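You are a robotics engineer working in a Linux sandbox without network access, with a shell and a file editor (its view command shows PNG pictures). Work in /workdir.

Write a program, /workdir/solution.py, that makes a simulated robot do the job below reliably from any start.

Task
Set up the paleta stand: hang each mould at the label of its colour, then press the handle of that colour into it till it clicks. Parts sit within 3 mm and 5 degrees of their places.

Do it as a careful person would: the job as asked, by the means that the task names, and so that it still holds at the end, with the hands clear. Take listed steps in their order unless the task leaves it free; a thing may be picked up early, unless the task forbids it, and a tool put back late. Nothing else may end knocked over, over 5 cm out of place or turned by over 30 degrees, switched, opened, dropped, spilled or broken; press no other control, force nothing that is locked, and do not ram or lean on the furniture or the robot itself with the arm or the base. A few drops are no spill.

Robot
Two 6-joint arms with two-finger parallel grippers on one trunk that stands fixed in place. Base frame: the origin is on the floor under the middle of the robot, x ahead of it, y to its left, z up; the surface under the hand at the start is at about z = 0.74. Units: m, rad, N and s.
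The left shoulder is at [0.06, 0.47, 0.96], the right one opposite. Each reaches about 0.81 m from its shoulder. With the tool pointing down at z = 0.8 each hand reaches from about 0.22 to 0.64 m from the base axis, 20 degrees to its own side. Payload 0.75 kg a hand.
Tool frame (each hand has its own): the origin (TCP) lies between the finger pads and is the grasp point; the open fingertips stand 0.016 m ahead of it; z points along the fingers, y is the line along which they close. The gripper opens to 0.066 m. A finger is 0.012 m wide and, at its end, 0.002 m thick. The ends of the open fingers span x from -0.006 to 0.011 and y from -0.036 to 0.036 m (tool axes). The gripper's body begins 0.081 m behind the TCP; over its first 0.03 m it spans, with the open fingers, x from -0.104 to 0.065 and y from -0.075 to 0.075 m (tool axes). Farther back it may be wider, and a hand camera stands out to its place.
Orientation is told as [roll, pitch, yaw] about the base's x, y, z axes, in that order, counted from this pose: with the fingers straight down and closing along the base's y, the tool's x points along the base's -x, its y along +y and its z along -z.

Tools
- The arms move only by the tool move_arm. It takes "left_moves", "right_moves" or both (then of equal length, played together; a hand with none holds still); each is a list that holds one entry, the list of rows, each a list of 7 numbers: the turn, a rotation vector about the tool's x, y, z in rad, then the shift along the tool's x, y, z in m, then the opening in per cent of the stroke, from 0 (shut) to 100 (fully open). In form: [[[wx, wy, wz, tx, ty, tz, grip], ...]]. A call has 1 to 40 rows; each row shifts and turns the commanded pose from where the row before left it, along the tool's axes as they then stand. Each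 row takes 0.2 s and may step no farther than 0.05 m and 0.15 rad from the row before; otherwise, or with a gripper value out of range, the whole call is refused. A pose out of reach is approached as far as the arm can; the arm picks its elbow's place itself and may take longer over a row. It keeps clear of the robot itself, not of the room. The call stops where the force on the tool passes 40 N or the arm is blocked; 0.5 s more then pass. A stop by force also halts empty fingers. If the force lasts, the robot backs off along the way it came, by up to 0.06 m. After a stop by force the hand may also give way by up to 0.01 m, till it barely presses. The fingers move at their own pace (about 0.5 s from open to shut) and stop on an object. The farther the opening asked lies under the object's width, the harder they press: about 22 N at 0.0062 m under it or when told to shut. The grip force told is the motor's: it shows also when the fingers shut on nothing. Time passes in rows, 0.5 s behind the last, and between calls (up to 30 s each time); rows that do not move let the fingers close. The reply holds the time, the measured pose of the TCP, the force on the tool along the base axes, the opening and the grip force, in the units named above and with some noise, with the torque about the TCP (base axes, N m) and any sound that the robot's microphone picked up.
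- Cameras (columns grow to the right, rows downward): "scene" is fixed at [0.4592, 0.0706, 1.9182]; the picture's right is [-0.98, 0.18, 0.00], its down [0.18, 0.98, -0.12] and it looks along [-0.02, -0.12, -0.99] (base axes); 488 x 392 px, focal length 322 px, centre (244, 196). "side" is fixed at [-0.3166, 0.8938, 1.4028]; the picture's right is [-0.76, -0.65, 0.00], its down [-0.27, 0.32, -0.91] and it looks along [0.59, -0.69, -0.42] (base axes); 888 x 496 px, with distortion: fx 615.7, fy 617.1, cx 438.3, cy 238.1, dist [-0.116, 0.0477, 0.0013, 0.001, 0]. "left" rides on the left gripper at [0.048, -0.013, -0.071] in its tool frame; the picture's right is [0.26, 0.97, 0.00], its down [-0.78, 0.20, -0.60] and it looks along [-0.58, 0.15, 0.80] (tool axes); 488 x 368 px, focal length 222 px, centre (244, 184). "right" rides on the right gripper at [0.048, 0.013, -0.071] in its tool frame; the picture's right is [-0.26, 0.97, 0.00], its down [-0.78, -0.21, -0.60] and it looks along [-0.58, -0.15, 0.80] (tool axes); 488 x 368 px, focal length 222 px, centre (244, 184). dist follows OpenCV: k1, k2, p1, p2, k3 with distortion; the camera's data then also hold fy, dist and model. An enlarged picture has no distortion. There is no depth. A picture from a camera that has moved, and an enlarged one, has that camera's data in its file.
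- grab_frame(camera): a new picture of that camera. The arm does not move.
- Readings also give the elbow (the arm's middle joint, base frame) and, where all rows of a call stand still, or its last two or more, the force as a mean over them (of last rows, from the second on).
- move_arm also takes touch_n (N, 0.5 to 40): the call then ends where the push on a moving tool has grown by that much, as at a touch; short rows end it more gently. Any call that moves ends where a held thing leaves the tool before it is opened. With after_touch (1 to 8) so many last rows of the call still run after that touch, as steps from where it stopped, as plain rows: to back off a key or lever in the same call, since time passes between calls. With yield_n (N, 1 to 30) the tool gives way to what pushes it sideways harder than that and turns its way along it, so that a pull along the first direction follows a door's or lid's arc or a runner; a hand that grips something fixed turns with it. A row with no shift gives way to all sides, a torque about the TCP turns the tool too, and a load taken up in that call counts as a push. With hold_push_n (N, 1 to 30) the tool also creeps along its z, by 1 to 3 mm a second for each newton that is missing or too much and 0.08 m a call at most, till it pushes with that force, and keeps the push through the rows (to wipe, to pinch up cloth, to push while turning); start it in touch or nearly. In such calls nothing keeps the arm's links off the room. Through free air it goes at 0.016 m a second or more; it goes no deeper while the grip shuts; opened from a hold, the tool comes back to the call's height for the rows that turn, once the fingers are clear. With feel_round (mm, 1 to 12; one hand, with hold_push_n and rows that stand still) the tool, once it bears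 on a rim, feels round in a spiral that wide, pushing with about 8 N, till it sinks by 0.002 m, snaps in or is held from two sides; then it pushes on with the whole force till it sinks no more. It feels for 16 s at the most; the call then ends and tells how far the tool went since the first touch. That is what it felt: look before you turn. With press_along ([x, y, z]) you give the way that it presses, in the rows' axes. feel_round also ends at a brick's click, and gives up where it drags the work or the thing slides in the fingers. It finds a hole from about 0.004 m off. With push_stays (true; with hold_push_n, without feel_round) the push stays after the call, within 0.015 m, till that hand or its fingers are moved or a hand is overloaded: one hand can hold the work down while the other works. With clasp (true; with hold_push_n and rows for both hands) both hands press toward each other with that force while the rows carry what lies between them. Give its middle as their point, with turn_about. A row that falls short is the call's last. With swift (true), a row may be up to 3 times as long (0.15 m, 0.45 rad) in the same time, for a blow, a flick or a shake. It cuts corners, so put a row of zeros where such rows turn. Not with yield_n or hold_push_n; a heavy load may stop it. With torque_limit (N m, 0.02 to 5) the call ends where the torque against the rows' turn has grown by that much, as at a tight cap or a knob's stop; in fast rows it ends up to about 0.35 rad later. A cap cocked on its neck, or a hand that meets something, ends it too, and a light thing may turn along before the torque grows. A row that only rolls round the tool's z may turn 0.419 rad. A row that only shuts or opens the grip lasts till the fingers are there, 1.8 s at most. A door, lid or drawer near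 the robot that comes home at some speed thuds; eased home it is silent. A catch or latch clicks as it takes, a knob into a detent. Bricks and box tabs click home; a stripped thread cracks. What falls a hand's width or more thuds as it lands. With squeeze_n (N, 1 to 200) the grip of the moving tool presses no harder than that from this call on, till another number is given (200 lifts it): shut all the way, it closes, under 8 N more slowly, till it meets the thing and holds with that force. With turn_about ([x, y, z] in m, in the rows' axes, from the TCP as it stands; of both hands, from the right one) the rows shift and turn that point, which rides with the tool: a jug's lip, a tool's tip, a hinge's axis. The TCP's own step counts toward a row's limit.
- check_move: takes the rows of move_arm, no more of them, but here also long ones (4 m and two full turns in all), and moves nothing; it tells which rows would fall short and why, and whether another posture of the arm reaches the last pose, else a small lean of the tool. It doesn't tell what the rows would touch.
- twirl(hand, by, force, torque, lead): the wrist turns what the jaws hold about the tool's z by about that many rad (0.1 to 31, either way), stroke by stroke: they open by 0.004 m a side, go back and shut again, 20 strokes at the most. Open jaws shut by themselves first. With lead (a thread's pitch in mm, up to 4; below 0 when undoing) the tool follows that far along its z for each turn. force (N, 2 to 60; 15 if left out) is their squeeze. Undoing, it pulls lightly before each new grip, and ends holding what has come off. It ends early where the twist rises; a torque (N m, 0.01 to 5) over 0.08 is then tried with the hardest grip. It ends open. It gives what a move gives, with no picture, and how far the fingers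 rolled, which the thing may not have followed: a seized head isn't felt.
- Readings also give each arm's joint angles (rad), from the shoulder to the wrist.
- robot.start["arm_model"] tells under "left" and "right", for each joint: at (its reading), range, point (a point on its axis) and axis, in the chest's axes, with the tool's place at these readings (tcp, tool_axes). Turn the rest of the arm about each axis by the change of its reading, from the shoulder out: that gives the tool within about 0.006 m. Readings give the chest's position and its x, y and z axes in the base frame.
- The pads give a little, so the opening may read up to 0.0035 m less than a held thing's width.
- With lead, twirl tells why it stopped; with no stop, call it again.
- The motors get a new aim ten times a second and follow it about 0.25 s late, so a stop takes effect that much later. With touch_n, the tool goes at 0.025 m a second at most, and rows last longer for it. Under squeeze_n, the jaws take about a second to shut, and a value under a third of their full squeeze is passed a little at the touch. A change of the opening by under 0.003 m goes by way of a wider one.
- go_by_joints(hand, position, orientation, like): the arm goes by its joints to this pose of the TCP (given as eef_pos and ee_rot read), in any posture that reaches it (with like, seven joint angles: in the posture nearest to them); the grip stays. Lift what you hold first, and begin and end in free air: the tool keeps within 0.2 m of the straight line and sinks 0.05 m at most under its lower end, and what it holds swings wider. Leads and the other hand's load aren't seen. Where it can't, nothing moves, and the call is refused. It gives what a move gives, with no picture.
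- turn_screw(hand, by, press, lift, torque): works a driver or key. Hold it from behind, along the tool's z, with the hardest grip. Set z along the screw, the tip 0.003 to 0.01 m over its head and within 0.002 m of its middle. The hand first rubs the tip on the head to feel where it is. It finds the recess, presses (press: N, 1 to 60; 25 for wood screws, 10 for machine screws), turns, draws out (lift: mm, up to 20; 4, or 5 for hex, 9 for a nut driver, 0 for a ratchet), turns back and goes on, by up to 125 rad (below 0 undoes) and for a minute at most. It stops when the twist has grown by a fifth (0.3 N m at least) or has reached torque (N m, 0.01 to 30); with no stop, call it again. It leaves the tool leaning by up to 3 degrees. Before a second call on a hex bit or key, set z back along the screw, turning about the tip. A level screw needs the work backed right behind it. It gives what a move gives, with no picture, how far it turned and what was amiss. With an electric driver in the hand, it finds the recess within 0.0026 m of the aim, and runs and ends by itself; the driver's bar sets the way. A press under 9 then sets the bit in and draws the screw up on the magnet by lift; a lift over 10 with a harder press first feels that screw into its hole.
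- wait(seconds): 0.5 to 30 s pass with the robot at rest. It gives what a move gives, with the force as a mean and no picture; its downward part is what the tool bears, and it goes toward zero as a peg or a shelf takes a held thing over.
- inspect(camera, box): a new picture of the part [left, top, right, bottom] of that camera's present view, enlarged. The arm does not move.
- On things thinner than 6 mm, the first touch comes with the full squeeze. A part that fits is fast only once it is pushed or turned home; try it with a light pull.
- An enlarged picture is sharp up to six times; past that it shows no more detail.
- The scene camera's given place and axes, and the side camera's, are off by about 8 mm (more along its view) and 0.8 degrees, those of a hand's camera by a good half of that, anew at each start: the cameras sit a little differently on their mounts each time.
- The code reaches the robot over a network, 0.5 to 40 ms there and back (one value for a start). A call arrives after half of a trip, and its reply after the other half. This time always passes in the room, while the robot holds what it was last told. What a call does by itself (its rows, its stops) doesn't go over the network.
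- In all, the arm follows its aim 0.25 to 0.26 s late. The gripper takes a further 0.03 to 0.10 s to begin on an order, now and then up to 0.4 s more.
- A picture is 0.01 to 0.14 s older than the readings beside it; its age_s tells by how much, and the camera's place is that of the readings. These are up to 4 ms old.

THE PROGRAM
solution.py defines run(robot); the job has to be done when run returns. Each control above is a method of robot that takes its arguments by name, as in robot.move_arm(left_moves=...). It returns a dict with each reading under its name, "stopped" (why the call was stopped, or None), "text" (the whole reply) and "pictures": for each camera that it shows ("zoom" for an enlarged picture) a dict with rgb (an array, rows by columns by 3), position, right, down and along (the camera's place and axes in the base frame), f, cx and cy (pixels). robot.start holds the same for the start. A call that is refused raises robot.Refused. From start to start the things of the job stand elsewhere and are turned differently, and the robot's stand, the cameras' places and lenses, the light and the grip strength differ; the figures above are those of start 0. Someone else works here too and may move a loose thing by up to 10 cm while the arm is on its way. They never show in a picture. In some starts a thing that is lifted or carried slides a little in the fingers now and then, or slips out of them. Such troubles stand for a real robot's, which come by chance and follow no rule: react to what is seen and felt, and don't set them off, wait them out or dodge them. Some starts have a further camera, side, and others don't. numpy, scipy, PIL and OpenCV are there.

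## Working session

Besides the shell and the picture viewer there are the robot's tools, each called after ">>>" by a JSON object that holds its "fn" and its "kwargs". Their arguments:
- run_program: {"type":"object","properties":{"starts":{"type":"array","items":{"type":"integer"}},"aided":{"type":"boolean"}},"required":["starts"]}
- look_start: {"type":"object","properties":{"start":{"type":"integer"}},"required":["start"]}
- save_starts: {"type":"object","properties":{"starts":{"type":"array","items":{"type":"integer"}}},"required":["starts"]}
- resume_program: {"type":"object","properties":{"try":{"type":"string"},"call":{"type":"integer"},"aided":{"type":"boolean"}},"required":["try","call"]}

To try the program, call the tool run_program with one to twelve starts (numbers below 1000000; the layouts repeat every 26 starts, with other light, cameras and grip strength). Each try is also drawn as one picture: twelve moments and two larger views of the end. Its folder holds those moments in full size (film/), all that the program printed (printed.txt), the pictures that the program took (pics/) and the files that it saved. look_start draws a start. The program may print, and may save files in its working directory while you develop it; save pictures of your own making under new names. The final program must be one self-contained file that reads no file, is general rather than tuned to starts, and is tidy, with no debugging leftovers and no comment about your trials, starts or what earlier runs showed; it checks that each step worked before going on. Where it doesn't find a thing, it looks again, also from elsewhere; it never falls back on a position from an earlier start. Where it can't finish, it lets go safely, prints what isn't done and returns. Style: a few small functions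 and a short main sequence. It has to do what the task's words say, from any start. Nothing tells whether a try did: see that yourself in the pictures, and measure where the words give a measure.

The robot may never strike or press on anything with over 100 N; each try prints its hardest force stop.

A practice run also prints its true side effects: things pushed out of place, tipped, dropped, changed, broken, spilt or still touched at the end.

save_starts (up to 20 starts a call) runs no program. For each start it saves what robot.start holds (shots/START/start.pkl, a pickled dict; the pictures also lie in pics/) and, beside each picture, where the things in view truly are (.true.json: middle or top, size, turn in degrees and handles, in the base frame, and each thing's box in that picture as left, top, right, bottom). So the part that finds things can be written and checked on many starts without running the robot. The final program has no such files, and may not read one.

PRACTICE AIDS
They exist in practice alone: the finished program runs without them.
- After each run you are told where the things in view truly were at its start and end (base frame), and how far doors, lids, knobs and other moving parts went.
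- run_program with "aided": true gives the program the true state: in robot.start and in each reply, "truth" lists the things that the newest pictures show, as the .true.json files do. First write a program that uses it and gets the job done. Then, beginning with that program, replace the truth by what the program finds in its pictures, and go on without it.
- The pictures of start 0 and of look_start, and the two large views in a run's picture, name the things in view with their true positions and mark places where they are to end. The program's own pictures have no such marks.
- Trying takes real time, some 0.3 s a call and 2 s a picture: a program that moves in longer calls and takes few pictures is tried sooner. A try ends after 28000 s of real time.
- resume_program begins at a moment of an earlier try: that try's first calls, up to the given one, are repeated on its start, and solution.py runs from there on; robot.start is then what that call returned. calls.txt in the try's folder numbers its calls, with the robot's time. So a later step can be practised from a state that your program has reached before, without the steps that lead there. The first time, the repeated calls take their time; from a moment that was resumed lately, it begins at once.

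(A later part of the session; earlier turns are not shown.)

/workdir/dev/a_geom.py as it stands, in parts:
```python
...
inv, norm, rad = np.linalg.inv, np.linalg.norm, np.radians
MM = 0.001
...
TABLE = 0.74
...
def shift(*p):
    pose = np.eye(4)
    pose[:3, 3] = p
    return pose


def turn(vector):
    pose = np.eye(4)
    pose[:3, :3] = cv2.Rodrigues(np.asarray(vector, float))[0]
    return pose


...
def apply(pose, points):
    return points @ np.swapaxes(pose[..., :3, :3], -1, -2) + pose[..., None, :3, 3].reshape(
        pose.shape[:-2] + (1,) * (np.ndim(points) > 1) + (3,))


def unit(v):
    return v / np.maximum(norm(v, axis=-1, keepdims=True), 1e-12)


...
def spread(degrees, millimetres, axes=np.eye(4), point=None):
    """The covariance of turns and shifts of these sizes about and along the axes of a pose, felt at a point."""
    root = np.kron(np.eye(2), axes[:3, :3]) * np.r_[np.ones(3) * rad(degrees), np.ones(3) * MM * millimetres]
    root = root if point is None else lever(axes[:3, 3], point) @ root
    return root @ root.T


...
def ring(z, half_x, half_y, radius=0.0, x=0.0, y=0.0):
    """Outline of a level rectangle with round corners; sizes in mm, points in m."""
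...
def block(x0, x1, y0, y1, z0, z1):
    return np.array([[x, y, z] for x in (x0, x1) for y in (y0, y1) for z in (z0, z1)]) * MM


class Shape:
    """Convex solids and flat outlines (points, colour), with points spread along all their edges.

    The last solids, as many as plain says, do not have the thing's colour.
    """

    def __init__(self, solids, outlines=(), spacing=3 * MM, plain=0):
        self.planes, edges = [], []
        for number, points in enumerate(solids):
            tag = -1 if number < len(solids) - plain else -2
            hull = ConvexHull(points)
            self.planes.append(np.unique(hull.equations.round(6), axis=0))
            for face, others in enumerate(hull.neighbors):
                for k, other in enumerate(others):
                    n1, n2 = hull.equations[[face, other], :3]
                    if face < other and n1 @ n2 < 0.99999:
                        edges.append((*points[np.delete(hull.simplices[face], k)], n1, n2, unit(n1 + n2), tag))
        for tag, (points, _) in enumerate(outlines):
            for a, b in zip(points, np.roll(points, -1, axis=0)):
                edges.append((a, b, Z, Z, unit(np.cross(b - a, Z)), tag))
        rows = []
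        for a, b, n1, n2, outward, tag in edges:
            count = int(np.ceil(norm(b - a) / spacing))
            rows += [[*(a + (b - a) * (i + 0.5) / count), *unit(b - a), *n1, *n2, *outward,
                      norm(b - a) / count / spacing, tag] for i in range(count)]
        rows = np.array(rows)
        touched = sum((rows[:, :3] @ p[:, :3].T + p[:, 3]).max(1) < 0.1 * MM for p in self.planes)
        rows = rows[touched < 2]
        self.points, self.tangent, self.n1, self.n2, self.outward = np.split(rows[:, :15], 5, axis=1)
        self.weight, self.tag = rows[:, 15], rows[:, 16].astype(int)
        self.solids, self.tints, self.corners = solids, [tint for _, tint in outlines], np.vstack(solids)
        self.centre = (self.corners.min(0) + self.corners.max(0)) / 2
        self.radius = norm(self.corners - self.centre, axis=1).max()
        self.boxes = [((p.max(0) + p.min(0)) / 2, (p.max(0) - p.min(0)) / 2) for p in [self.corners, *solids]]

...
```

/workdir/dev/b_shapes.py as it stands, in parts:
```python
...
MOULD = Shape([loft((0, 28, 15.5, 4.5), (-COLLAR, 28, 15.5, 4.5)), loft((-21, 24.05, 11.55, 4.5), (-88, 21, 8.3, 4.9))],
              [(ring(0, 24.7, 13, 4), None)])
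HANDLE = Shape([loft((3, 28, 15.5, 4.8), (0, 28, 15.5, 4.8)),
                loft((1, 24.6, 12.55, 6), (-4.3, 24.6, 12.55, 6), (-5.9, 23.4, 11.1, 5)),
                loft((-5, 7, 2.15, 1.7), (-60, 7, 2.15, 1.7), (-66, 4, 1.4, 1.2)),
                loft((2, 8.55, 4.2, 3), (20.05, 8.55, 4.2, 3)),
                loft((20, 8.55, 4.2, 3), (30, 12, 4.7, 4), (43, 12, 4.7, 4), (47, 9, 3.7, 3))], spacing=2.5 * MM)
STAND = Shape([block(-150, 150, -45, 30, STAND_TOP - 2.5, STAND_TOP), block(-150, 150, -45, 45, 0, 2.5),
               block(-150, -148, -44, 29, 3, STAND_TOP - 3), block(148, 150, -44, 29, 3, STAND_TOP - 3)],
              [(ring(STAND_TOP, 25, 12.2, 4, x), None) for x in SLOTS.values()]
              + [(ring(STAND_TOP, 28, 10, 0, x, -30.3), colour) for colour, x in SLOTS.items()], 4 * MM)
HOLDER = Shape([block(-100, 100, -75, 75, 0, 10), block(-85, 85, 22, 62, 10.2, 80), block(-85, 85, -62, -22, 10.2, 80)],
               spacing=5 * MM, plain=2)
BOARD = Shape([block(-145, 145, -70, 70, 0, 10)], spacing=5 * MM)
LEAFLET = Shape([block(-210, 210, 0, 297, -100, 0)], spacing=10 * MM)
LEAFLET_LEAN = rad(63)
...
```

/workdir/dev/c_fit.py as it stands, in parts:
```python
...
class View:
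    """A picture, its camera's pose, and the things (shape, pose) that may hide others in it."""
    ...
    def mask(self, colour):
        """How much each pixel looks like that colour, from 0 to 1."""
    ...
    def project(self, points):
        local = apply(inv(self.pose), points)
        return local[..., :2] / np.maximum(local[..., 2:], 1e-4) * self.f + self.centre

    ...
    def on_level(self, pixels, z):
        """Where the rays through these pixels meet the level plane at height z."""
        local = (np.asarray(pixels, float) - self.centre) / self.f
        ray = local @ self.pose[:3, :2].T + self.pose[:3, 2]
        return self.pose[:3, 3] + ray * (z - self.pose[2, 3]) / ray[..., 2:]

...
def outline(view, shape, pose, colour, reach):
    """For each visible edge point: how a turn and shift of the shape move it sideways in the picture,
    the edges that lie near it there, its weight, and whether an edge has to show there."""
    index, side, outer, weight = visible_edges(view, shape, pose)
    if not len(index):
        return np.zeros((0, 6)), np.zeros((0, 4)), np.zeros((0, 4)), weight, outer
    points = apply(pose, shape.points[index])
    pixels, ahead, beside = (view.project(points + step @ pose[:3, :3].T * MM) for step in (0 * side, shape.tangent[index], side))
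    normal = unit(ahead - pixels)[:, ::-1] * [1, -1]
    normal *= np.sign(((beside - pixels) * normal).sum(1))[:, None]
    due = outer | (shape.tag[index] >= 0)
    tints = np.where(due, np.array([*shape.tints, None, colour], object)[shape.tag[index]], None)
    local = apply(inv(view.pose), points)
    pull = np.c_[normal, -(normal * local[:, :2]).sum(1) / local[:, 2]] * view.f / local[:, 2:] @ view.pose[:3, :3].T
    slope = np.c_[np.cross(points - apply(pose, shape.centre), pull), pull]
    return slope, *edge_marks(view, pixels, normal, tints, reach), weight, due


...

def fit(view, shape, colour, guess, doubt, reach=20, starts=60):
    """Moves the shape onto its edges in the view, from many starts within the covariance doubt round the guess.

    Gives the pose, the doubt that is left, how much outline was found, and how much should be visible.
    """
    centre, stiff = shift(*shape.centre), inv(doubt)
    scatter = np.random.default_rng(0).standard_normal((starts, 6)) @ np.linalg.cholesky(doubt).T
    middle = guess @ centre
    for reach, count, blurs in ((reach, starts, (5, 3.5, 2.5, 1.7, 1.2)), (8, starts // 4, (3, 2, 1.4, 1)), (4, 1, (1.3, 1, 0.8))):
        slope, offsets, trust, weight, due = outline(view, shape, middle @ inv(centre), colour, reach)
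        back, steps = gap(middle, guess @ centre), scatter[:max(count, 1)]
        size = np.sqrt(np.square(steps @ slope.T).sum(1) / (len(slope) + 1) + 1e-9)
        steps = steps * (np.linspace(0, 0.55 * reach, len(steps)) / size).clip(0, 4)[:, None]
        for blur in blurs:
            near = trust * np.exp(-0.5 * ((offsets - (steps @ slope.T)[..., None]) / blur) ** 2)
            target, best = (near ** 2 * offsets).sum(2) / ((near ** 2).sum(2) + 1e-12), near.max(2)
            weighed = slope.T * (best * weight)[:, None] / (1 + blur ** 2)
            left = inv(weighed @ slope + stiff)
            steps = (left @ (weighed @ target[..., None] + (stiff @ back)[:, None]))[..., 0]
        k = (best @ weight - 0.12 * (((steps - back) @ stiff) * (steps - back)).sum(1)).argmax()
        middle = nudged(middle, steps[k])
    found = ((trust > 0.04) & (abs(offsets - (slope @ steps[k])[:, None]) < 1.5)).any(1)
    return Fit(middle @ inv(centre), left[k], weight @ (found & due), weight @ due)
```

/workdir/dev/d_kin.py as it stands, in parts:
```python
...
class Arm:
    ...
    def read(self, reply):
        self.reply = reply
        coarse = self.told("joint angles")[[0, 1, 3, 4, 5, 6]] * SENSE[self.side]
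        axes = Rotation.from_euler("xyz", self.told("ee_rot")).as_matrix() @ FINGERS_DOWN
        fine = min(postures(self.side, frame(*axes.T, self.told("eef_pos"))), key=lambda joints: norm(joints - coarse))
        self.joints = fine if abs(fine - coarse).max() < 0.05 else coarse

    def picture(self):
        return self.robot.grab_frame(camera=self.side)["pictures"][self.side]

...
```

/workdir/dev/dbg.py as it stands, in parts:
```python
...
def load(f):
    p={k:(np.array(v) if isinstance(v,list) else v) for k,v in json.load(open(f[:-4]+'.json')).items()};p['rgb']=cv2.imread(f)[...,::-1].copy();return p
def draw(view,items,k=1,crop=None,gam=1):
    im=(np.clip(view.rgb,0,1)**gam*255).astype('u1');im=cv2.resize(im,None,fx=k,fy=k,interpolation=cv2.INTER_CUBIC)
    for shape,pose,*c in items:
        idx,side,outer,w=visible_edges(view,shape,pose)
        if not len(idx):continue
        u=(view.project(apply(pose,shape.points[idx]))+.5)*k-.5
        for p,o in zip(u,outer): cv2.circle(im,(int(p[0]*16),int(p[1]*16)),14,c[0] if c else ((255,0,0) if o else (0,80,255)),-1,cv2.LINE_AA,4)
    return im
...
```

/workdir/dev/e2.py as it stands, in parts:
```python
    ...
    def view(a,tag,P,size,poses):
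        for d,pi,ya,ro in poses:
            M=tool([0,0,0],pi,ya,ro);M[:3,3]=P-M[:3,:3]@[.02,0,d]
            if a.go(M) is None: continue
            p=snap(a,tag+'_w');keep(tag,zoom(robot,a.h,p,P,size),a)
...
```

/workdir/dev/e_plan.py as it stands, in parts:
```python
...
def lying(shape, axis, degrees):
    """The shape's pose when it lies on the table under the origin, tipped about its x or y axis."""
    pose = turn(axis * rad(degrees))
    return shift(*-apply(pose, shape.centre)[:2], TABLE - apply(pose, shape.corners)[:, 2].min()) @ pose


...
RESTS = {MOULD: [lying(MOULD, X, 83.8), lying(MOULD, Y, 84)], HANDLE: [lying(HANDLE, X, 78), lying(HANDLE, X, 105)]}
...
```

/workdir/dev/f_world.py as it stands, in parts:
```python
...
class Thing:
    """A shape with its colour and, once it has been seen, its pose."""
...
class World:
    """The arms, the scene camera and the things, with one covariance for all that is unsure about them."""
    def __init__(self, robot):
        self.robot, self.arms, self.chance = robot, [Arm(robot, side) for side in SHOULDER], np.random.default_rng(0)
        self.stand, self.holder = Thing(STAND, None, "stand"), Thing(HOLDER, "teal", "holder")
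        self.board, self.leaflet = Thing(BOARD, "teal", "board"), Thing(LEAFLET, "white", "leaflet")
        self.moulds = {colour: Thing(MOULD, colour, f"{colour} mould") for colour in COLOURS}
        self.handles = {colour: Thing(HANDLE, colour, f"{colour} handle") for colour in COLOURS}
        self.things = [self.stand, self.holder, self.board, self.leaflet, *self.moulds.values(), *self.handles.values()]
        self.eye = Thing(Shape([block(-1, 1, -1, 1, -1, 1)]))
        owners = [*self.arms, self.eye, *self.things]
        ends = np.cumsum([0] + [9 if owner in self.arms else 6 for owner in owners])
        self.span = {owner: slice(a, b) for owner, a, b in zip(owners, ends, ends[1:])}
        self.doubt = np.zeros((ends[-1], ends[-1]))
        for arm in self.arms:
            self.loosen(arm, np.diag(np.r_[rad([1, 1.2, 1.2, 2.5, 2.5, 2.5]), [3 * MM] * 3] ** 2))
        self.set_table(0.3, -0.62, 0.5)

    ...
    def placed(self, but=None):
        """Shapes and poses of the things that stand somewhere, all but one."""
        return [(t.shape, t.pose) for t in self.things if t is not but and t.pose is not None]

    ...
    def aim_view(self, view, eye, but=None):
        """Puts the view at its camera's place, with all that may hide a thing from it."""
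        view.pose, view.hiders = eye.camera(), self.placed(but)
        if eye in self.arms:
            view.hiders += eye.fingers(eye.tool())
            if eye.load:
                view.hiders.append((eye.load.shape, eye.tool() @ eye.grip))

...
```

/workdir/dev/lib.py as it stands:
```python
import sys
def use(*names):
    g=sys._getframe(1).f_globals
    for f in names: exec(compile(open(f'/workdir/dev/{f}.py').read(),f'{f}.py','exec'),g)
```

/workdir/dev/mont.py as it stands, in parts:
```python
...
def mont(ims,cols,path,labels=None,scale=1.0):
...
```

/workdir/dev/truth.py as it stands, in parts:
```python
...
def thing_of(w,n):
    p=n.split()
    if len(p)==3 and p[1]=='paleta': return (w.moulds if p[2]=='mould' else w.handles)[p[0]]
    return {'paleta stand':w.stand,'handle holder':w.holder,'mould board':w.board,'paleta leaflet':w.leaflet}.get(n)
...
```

View /workdir/tmp/a.png

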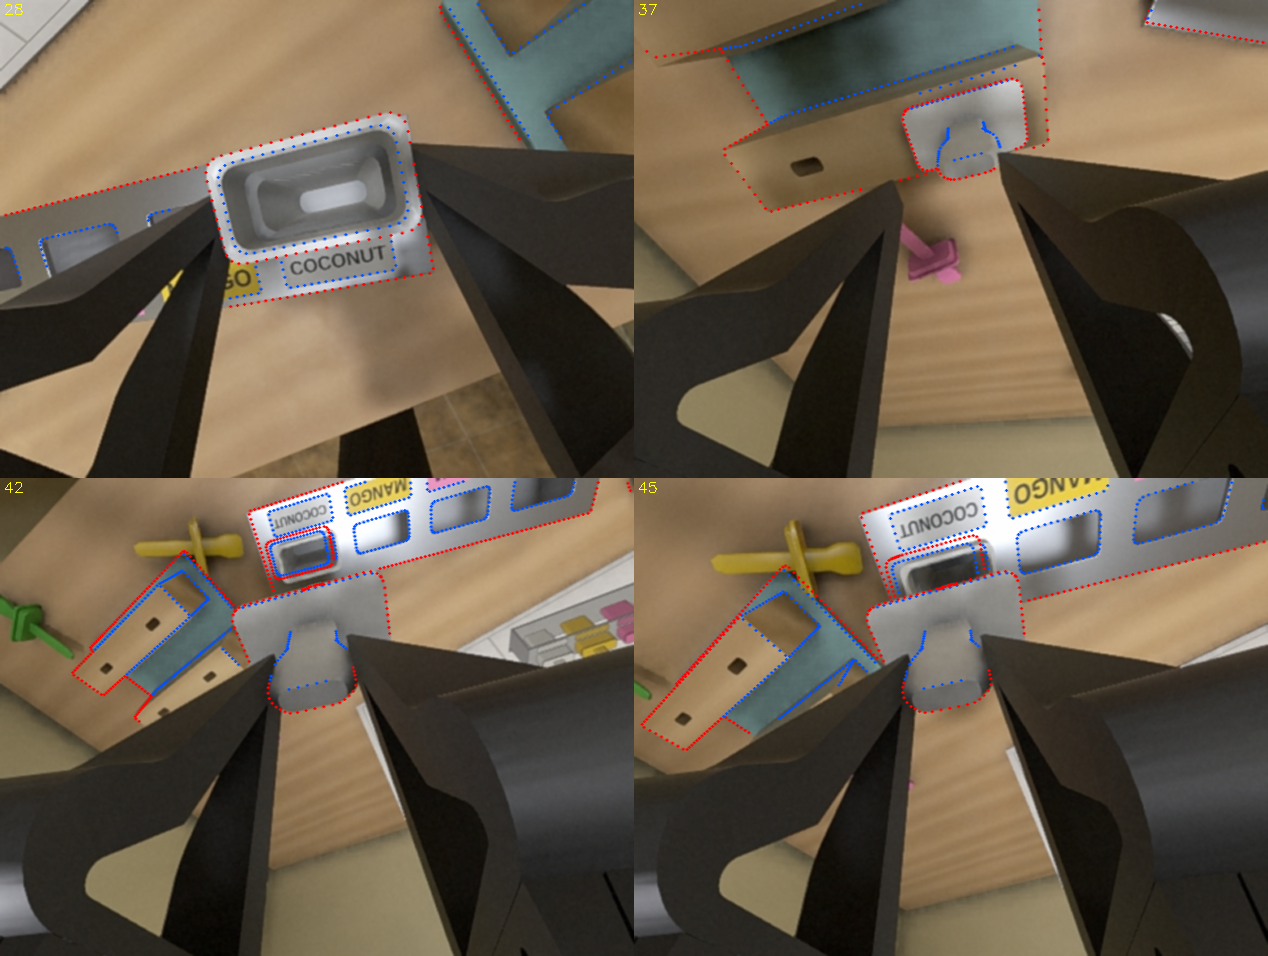

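```bash
cd /workdir/dev; python3 - <<'E'
s=open('a_geom.py').read()
s=s.replace('''    """Convex solids and flat outlines (points, colour), with points spread along all their edges.

    The last solids, as many as plain says, do not have the thing's colour.
    """

    def __init__(self, solids, outlines=(), spacing=3 * MM, plain=0):
        self.planes, edges = [], []
        for number, points in enumerate(solids):
            tag = -1 if number < len(solids) - plain else -2''','''    """Convex solids and level outlines (points, colour), with points spread along all their edges."""

    def __init__(self, solids, outlines=(), spacing=3 * MM):
        self.planes, edges = [], []
        for points in solids:''')
s=s.replace("n1, n2, unit(n1 + n2), tag))","n1, n2, unit(n1 + n2), -1))")
s=s.replace("self.solids, self.tints, self.corners = solids, [tint for _, tint in outlines], np.vstack(solids)","self.solids, self.outlines, self.corners = solids, outlines, np.vstack(solids)")
open('a_geom.py','w').write(s)
s=open('b_shapes.py').read()
s=s.replace("spacing=5 * MM, plain=2)",'[(ring(10, 99.8, 74.8), "teal")], 5 * MM)')
s=s.replace("0, 10)], spacing=5 * MM)",'0, 10)], [(ring(10, 144.8, 69.8), "teal")], 5 * MM)')
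s=s.replace("LEAFLET = Shape([block(-210, 210, 0, 297, -100, 0)], spacing=10 * MM)","LEAFLET = Shape([block(-210, 210, 0, 297, -3, 0)], spacing=10 * MM)")
open('b_shapes.py','w').write(s)
s=open('c_fit.py').read()
s=s.replace("np.array([*shape.tints, None, colour], object)","np.array([tint for _, tint in shape.outlines] + [colour], object)")
s=s.replace('''def fit(view, shape, colour, guess, doubt, reach=20, starts=60):''','''def fit(view, shape, colour, guess, doubt, starts=60):''')
s=s.replace('''    middle = guess @ centre
    for reach, count''','''    middle = guess @ centre
    unsure = norm(np.std(scatter, axis=0) * np.repeat([shape.radius / 2, 1], 3))
    reach = int(np.clip(2 * unsure * view.f / norm(middle[:3, 3] - view.pose[:3, 3]), 16, 45))
    for reach, count''')
open('c_fit.py','w').write(s)
s=open('f_world.py').read()
s=s.replace('Thing(HOLDER, "teal", "holder")','Thing(HOLDER, None, "holder")').replace('Thing(BOARD, "teal", "board")','Thing(BOARD, None, "board")')
open('f_world.py','w').write(s)
E
cat > g_find.py <<'E'


# ---------------------------------------------------------------- finding things

def upright(height, axis=X, degrees=0):
    return shift(0, 0, TABLE + height * MM) @ turn(axis * rad(degrees))


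STANCES = {
    STAND: [upright(0)], HOLDER: [upright(0)], BOARD: [upright(0)], LEAFLET: [upright(0, X, 63)],
    MOULD: [shift(0, 0, 0.008) @ lying(MOULD, X, 90), *RESTS[MOULD], upright(95), upright(0, X, 180)],
    HANDLE: [*RESTS[HANDLE], lying(HANDLE, X, 90), lying(HANDLE, Y, 111), lying(HANDLE, Y, 68),
             upright(80), upright(68, X, 20), upright(68, Y, 20)],
}
STANCE_DOUBT = {shape: spread((0.05, 0.05, 5), (10, 10, 0.2)) for shape in (STAND, HOLDER, BOARD)}
STANCE_DOUBT.update({LEAFLET: spread(3, (15, 15, 3)), MOULD: spread((4, 4, 6), (6, 6, 4)), HANDLE: spread(8, (6, 6, 5))})


def paint(canvas, pixels, value):
    cv2.fillConvexPoly(canvas, cv2.convexHull((pixels.clip(-4000, 4000) * 16).astype(np.int32)), value, shift=4)


def evidence(world, view, thing, colour):
    """For each pixel: up to 1 where a colour shows that nothing else explains, -1 where it is plainly absent."""
    image, unsure = 2 * view.mask(colour) - 1, np.full(view.rgb.shape[:2], -1, np.float32)
    for shape, pose in view.hiders:
        for solid in shape.solids:
            if apply(pose, solid)[:, 2].max() > TABLE + 0.015:
                paint(unsure, view.project(apply(pose, solid)), -0.15)
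    explained = np.zeros(image.shape, np.uint8)
    for other in world.things:
        if other is not thing and other.pose is not None:
            alike = other.colour == colour or other is world.leaflet or (other is world.stand and colour == "white")
            for points in other.shape.solids if alike else [p for p, tint in other.shape.outlines if tint == colour]:
                paint(explained, view.project(apply(other.pose, points)), 1)
    return np.where(cv2.dilate(explained, np.ones((5, 5))), np.float32(-0.15), np.maximum(image, unsure))


def patches(view, image, height, radius, count=6):
    """The middles, at that height, of the largest patches of evidence over the table."""
    size = radius * view.f / (view.pose[2, 3] - height)
    plain = cv2.morphologyEx((image > 0).astype(np.uint8), cv2.MORPH_OPEN, np.ones((3, 3)))
    _, labels = cv2.connectedComponents(cv2.dilate(plain, np.ones((int(size / 8) + 1,) * 2)))
    rows, columns = np.nonzero(plain)
    points, labels = view.on_level(np.c_[columns, rows], height), labels[rows, columns]
    over = (abs(points[:, :2] - [0.55, -0.1]) < [0.4, 0.7]).all(1) & (apply(inv(view.pose), points)[:, 2] > 0)
    areas = np.bincount(labels[over], minlength=1)
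    largest = [k for k in np.argsort(-areas)[:count] if areas[k] > 0.015 * size ** 2]
    return [points[over & (labels == k)].mean(0) for k in largest]


def stencil(thing, pose, colour, to_pixels, size):
    """Where a thing shows a colour (1), with a fringe in which it should not (below 0)."""
    canvas = np.zeros((size, size), np.float32)
    faces = [points for points, tint in thing.shape.outlines if tint == colour]
    for points in faces or thing.shape.solids:
        paint(canvas, to_pixels(apply(pose, points)), 1)
    for solid in thing.shape.solids if faces else []:
        if solid[:, 2].max() > faces[0][0, 2] + MM:
            paint(canvas, to_pixels(apply(pose, solid)), 0)
    return 1.4 * canvas - 0.4 * cv2.dilate(canvas, np.ones((5, 5)))


def candidates(world, view, thing, count=10):
    """The poses, among all its stances and turns, in which a thing's colours best match the picture."""
    shape, ranked = thing.shape, []
    colours = [thing.colour] if thing.colour else [tint for _, tint in shape.outlines if tint not in (None, "white")]
    images = {colour: evidence(world, view, thing, colour) for colour in colours}
    for spot in patches(view, images[colours[len(colours) // 2]], TABLE + 0.03, shape.radius):
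        middle = view.project(spot)
        scale = 28 * norm(spot - view.pose[:3, 3]) / view.f / shape.radius
        warp = np.c_[np.eye(2) * scale, 54 - middle * scale]
        crops = {colour: cv2.warpAffine(cv2.blur(image, (int(1 / scale) + 1,) * 2), warp, (109, 109), borderValue=-0.15)
                 for colour, image in images.items()}
        for stance in STANCES[shape]:
            found = []
            for angle in rad(np.arange(0, 360, 7.5)):
                pose = turn(Z * angle) @ stance
                centre = apply(pose, shape.centre)
                pose = shift(*view.on_level(middle, centre[2]) - centre) @ pose
                scores = sum(cv2.matchTemplate(crop, stencil(
                    thing, pose, colour, lambda points: (view.project(points) - middle) * scale + 34, 69), cv2.TM_CCORR)
                    for colour, crop in crops.items())
                _, score, _, corner = cv2.minMaxLoc(scores)
                there = view.on_level(middle + (np.array(corner) - 20) / scale, centre[2])
                found.append((score, shift(*there - apply(pose, shape.centre)) @ pose))
            ranked += [f for k, f in enumerate(found) if f[0] > max(found[k - 1][0], found[(k + 1) % len(found)][0], 0)]
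    return [pose for _, pose in sorted(ranked, key=lambda item: -item[0])[:count]]


def merit(found):
    return found.found - 0.8 * (found.due - found.found)


def detect(world, eye, view, thing):
    """Looks for a thing all over a view, and gives it the pose that fits best; tells whether there is one."""
    world.aim_view(view, eye, thing)
    doubt = STANCE_DOUBT[thing.shape]
    fits = [(fit(view, thing.shape, thing.colour, pose, doubt, 24), pose) for pose in candidates(world, view, thing)]
    if not fits:
        return None
    found, stance = max(fits, key=lambda item: merit(item[0]))
    if found.found < max(15, 0.6 * found.due):
        return None
    return found
E
cat > t_det.py <<'E'
from lib import use
use('a_geom','b_shapes','c_fit','d_kin','e_plan','f_world','g_find','truth','dbg')
class Rb: pass
files={int(f[-12:-10])%26:f for f in glob.glob('/workdir/runs/01[456]*/scene.pkl')}
ims=[]
for s in map(int,sys.argv[1:]):
    d=pickle.load(open(files[s],'rb'));rb=Rb();rb.start=pickle.load(open(f'/workdir/shots/{s}/start.pkl','rb'))
    w=World(rb);v=View(d['scene']);w.eye.pose=v.pose;t0=time.time();out=[]
    tr={thing_of(w,t['name']):t for t in d['truth']}
    for t in [w.leaflet,*[t for t in w.things if t is not w.leaflet]]:
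        f=detect(w,w.eye,v,t);n=''.join(x[0] for x in t.name.split()) if ' ' in t.name else t.name[:2]
        if f is None: out.append(n+':NONE');continue
        t.pose=f.pose;o='%s:%.2f'%(n,f.found/f.due)
        if t in tr and t is not w.leaflet:
            e=(t.middle()[:3,3]-tr[t]['centre'])*1000
            if t is w.stand: e0=e
            e=e-e0;tl=np.degrees(np.arccos(t.pose[2,2]))
            if norm(e[:2])>14 or abs(tl-tr[t]['tilt'])>9: o+='(%d %d t%d/%d)'%(e[0],e[1],tl,tr[t]['tilt'])
        out.append(o)
    print(s,'%.0fs'%(time.time()-t0),' '.join(out),flush=True)
    pickle.dump({t.name:t.pose for t in w.things},open(f'/workdir/tmp/det{s}.pkl','wb'))
    v.hiders=[];im=draw(v,w.placed());cv2.imwrite(f'/workdir/tmp/det{s}.png',im[...,::-1])
E
python3 t_det.py 0 1 2 3
```

```text
0 12s le:1.00 st:0.99 ho:0.75 bo:0.90 gm:1.00 pm:0.98 ym:0.98 wm:0.92 gh:0.98 ph:0.93 yh:0.87 wh:NONE
1 11s le:1.00 st:0.73 ho:0.94 bo:0.87 gm:0.98 pm:1.00 ym:0.75 wm:0.99 gh:0.97 ph:0.94 yh:0.67(-1 0 t93/105) wh:NONE
2 9s le:0.98 st:0.72 ho:0.76 bo:0.83 gm:0.97 pm:0.99 ym:0.94 wm:NONE gh:0.81 ph:0.97 yh:0.97 wh:NONE
3 16s le:NONE st:0.84 ho:0.80 bo:0.62 gm:0.99 pm:0.95 ym:NONE wm:0.97 gh:0.99 ph:0.96 yh:0.98 wh:0.99
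```

```bash
cd /workdir/dev; cat > t_msk.py <<'E'
from lib import use
use('a_geom','b_shapes','c_fit','dbg')
files={int(f[-12:-10])%26:f for f in glob.glob('/workdir/runs/01[456]*/scene.pkl')}
ims=[]
for s in map(int,sys.argv[1:]):
    v=View(pickle.load(open(files[s],'rb'))['scene'])
    ims.append(cv2.imread(f'/workdir/tmp/det{s}.png')[...,::-1])
    m=np.dstack([np.maximum(v.mask('white'),v.mask('yellow')),np.maximum(v.mask('white'),v.mask('yellow'))*.7+.3*v.mask('teal'),np.maximum(v.mask('white'),v.mask('teal')*.6)]);ims.append((m*255).astype('u1'))
ims=[cv2.resize(i,(976,784),interpolation=cv2.INTER_AREA) for i in ims]
mont(ims,2,'/workdir/tmp/a.png')
E
python3 t_msk.py 2 3
```

```text
(no output)
```

View /workdir/tmp/a.png

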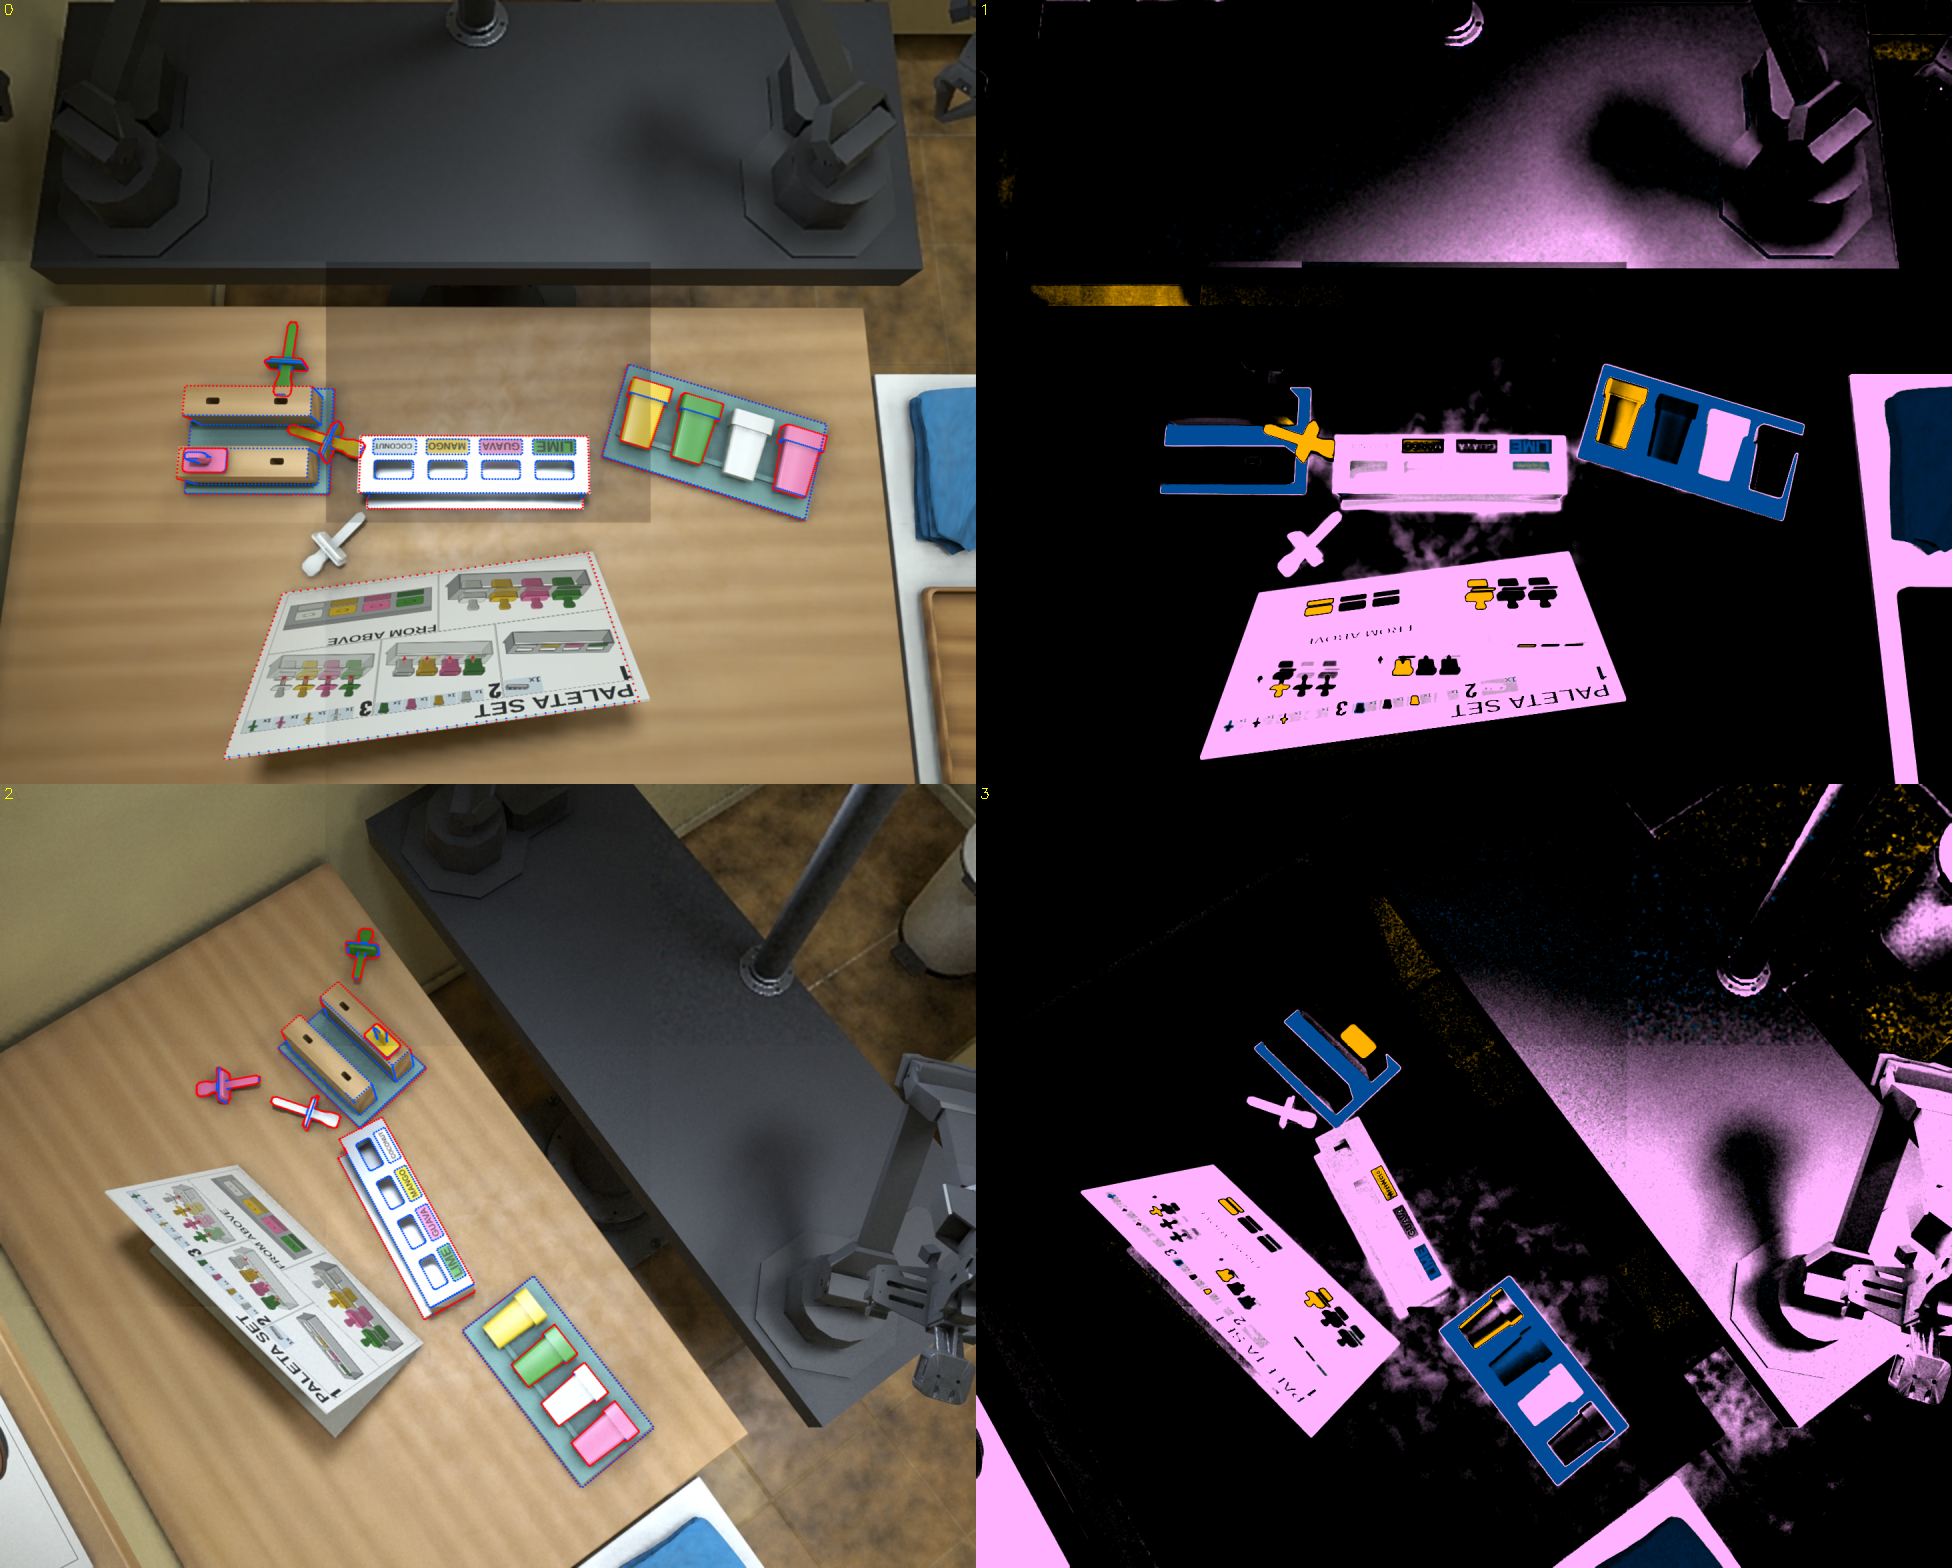

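```bash
cd /workdir; ls; wc -l dev/*.py; cat dev/mk.sh dev/lib.py
```

```text
dev
pics
runs
shots
solution.py
start0
tmp
   151 dev/a_geom.py
    30 dev/b_shapes.py
   156 dev/c_fit.py
    25 dev/cal1.py
    43 dev/cal2.py
    21 dev/cal3.py
    10 dev/cal4.py
    26 dev/cal5.py
    24 dev/cal6.py
    46 dev/calib.py
    23 dev/col.py
   182 dev/d_kin.py
    18 dev/dbg.py
    26 dev/e1.py
    50 dev/e2.py
    38 dev/e3.py
    35 dev/e4.py
     7 dev/e4b.py
    36 dev/e4c.py
    20 dev/e4d.py
    17 dev/e5.py
    11 dev/e6.py
    35 dev/e7.py
   178 dev/e_plan.py
   116 dev/f_world.py
   105 dev/g_find.py
    19 dev/g_survey.py
   137 dev/h_act.py
    70 dev/k0.py
     4 dev/lib.py
    10 dev/mont.py
    28 dev/pl1.py
    20 dev/pl2.py
    32 dev/rect.py
    20 dev/replay.py
    23 dev/show.py
    22 dev/t_det.py
    13 dev/t_m2.py
    57 dev/t_m3.py
     9 dev/t_m4.py
    17 dev/t_mount.py
    10 dev/t_msk.py
     9 dev/t_mv.py
    16 dev/truth.py
    32 dev/z_log.py
  1977 total
#!/bin/bash
cd /workdir/dev; for f in "$@"; do cat $f.py; done > /workdir/solution.py
import sys
def use(*names):
    g=sys._getframe(1).f_globals
    for f in names: exec(compile(open(f'/workdir/dev/{f}.py').read(),f'{f}.py','exec'),g)
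```

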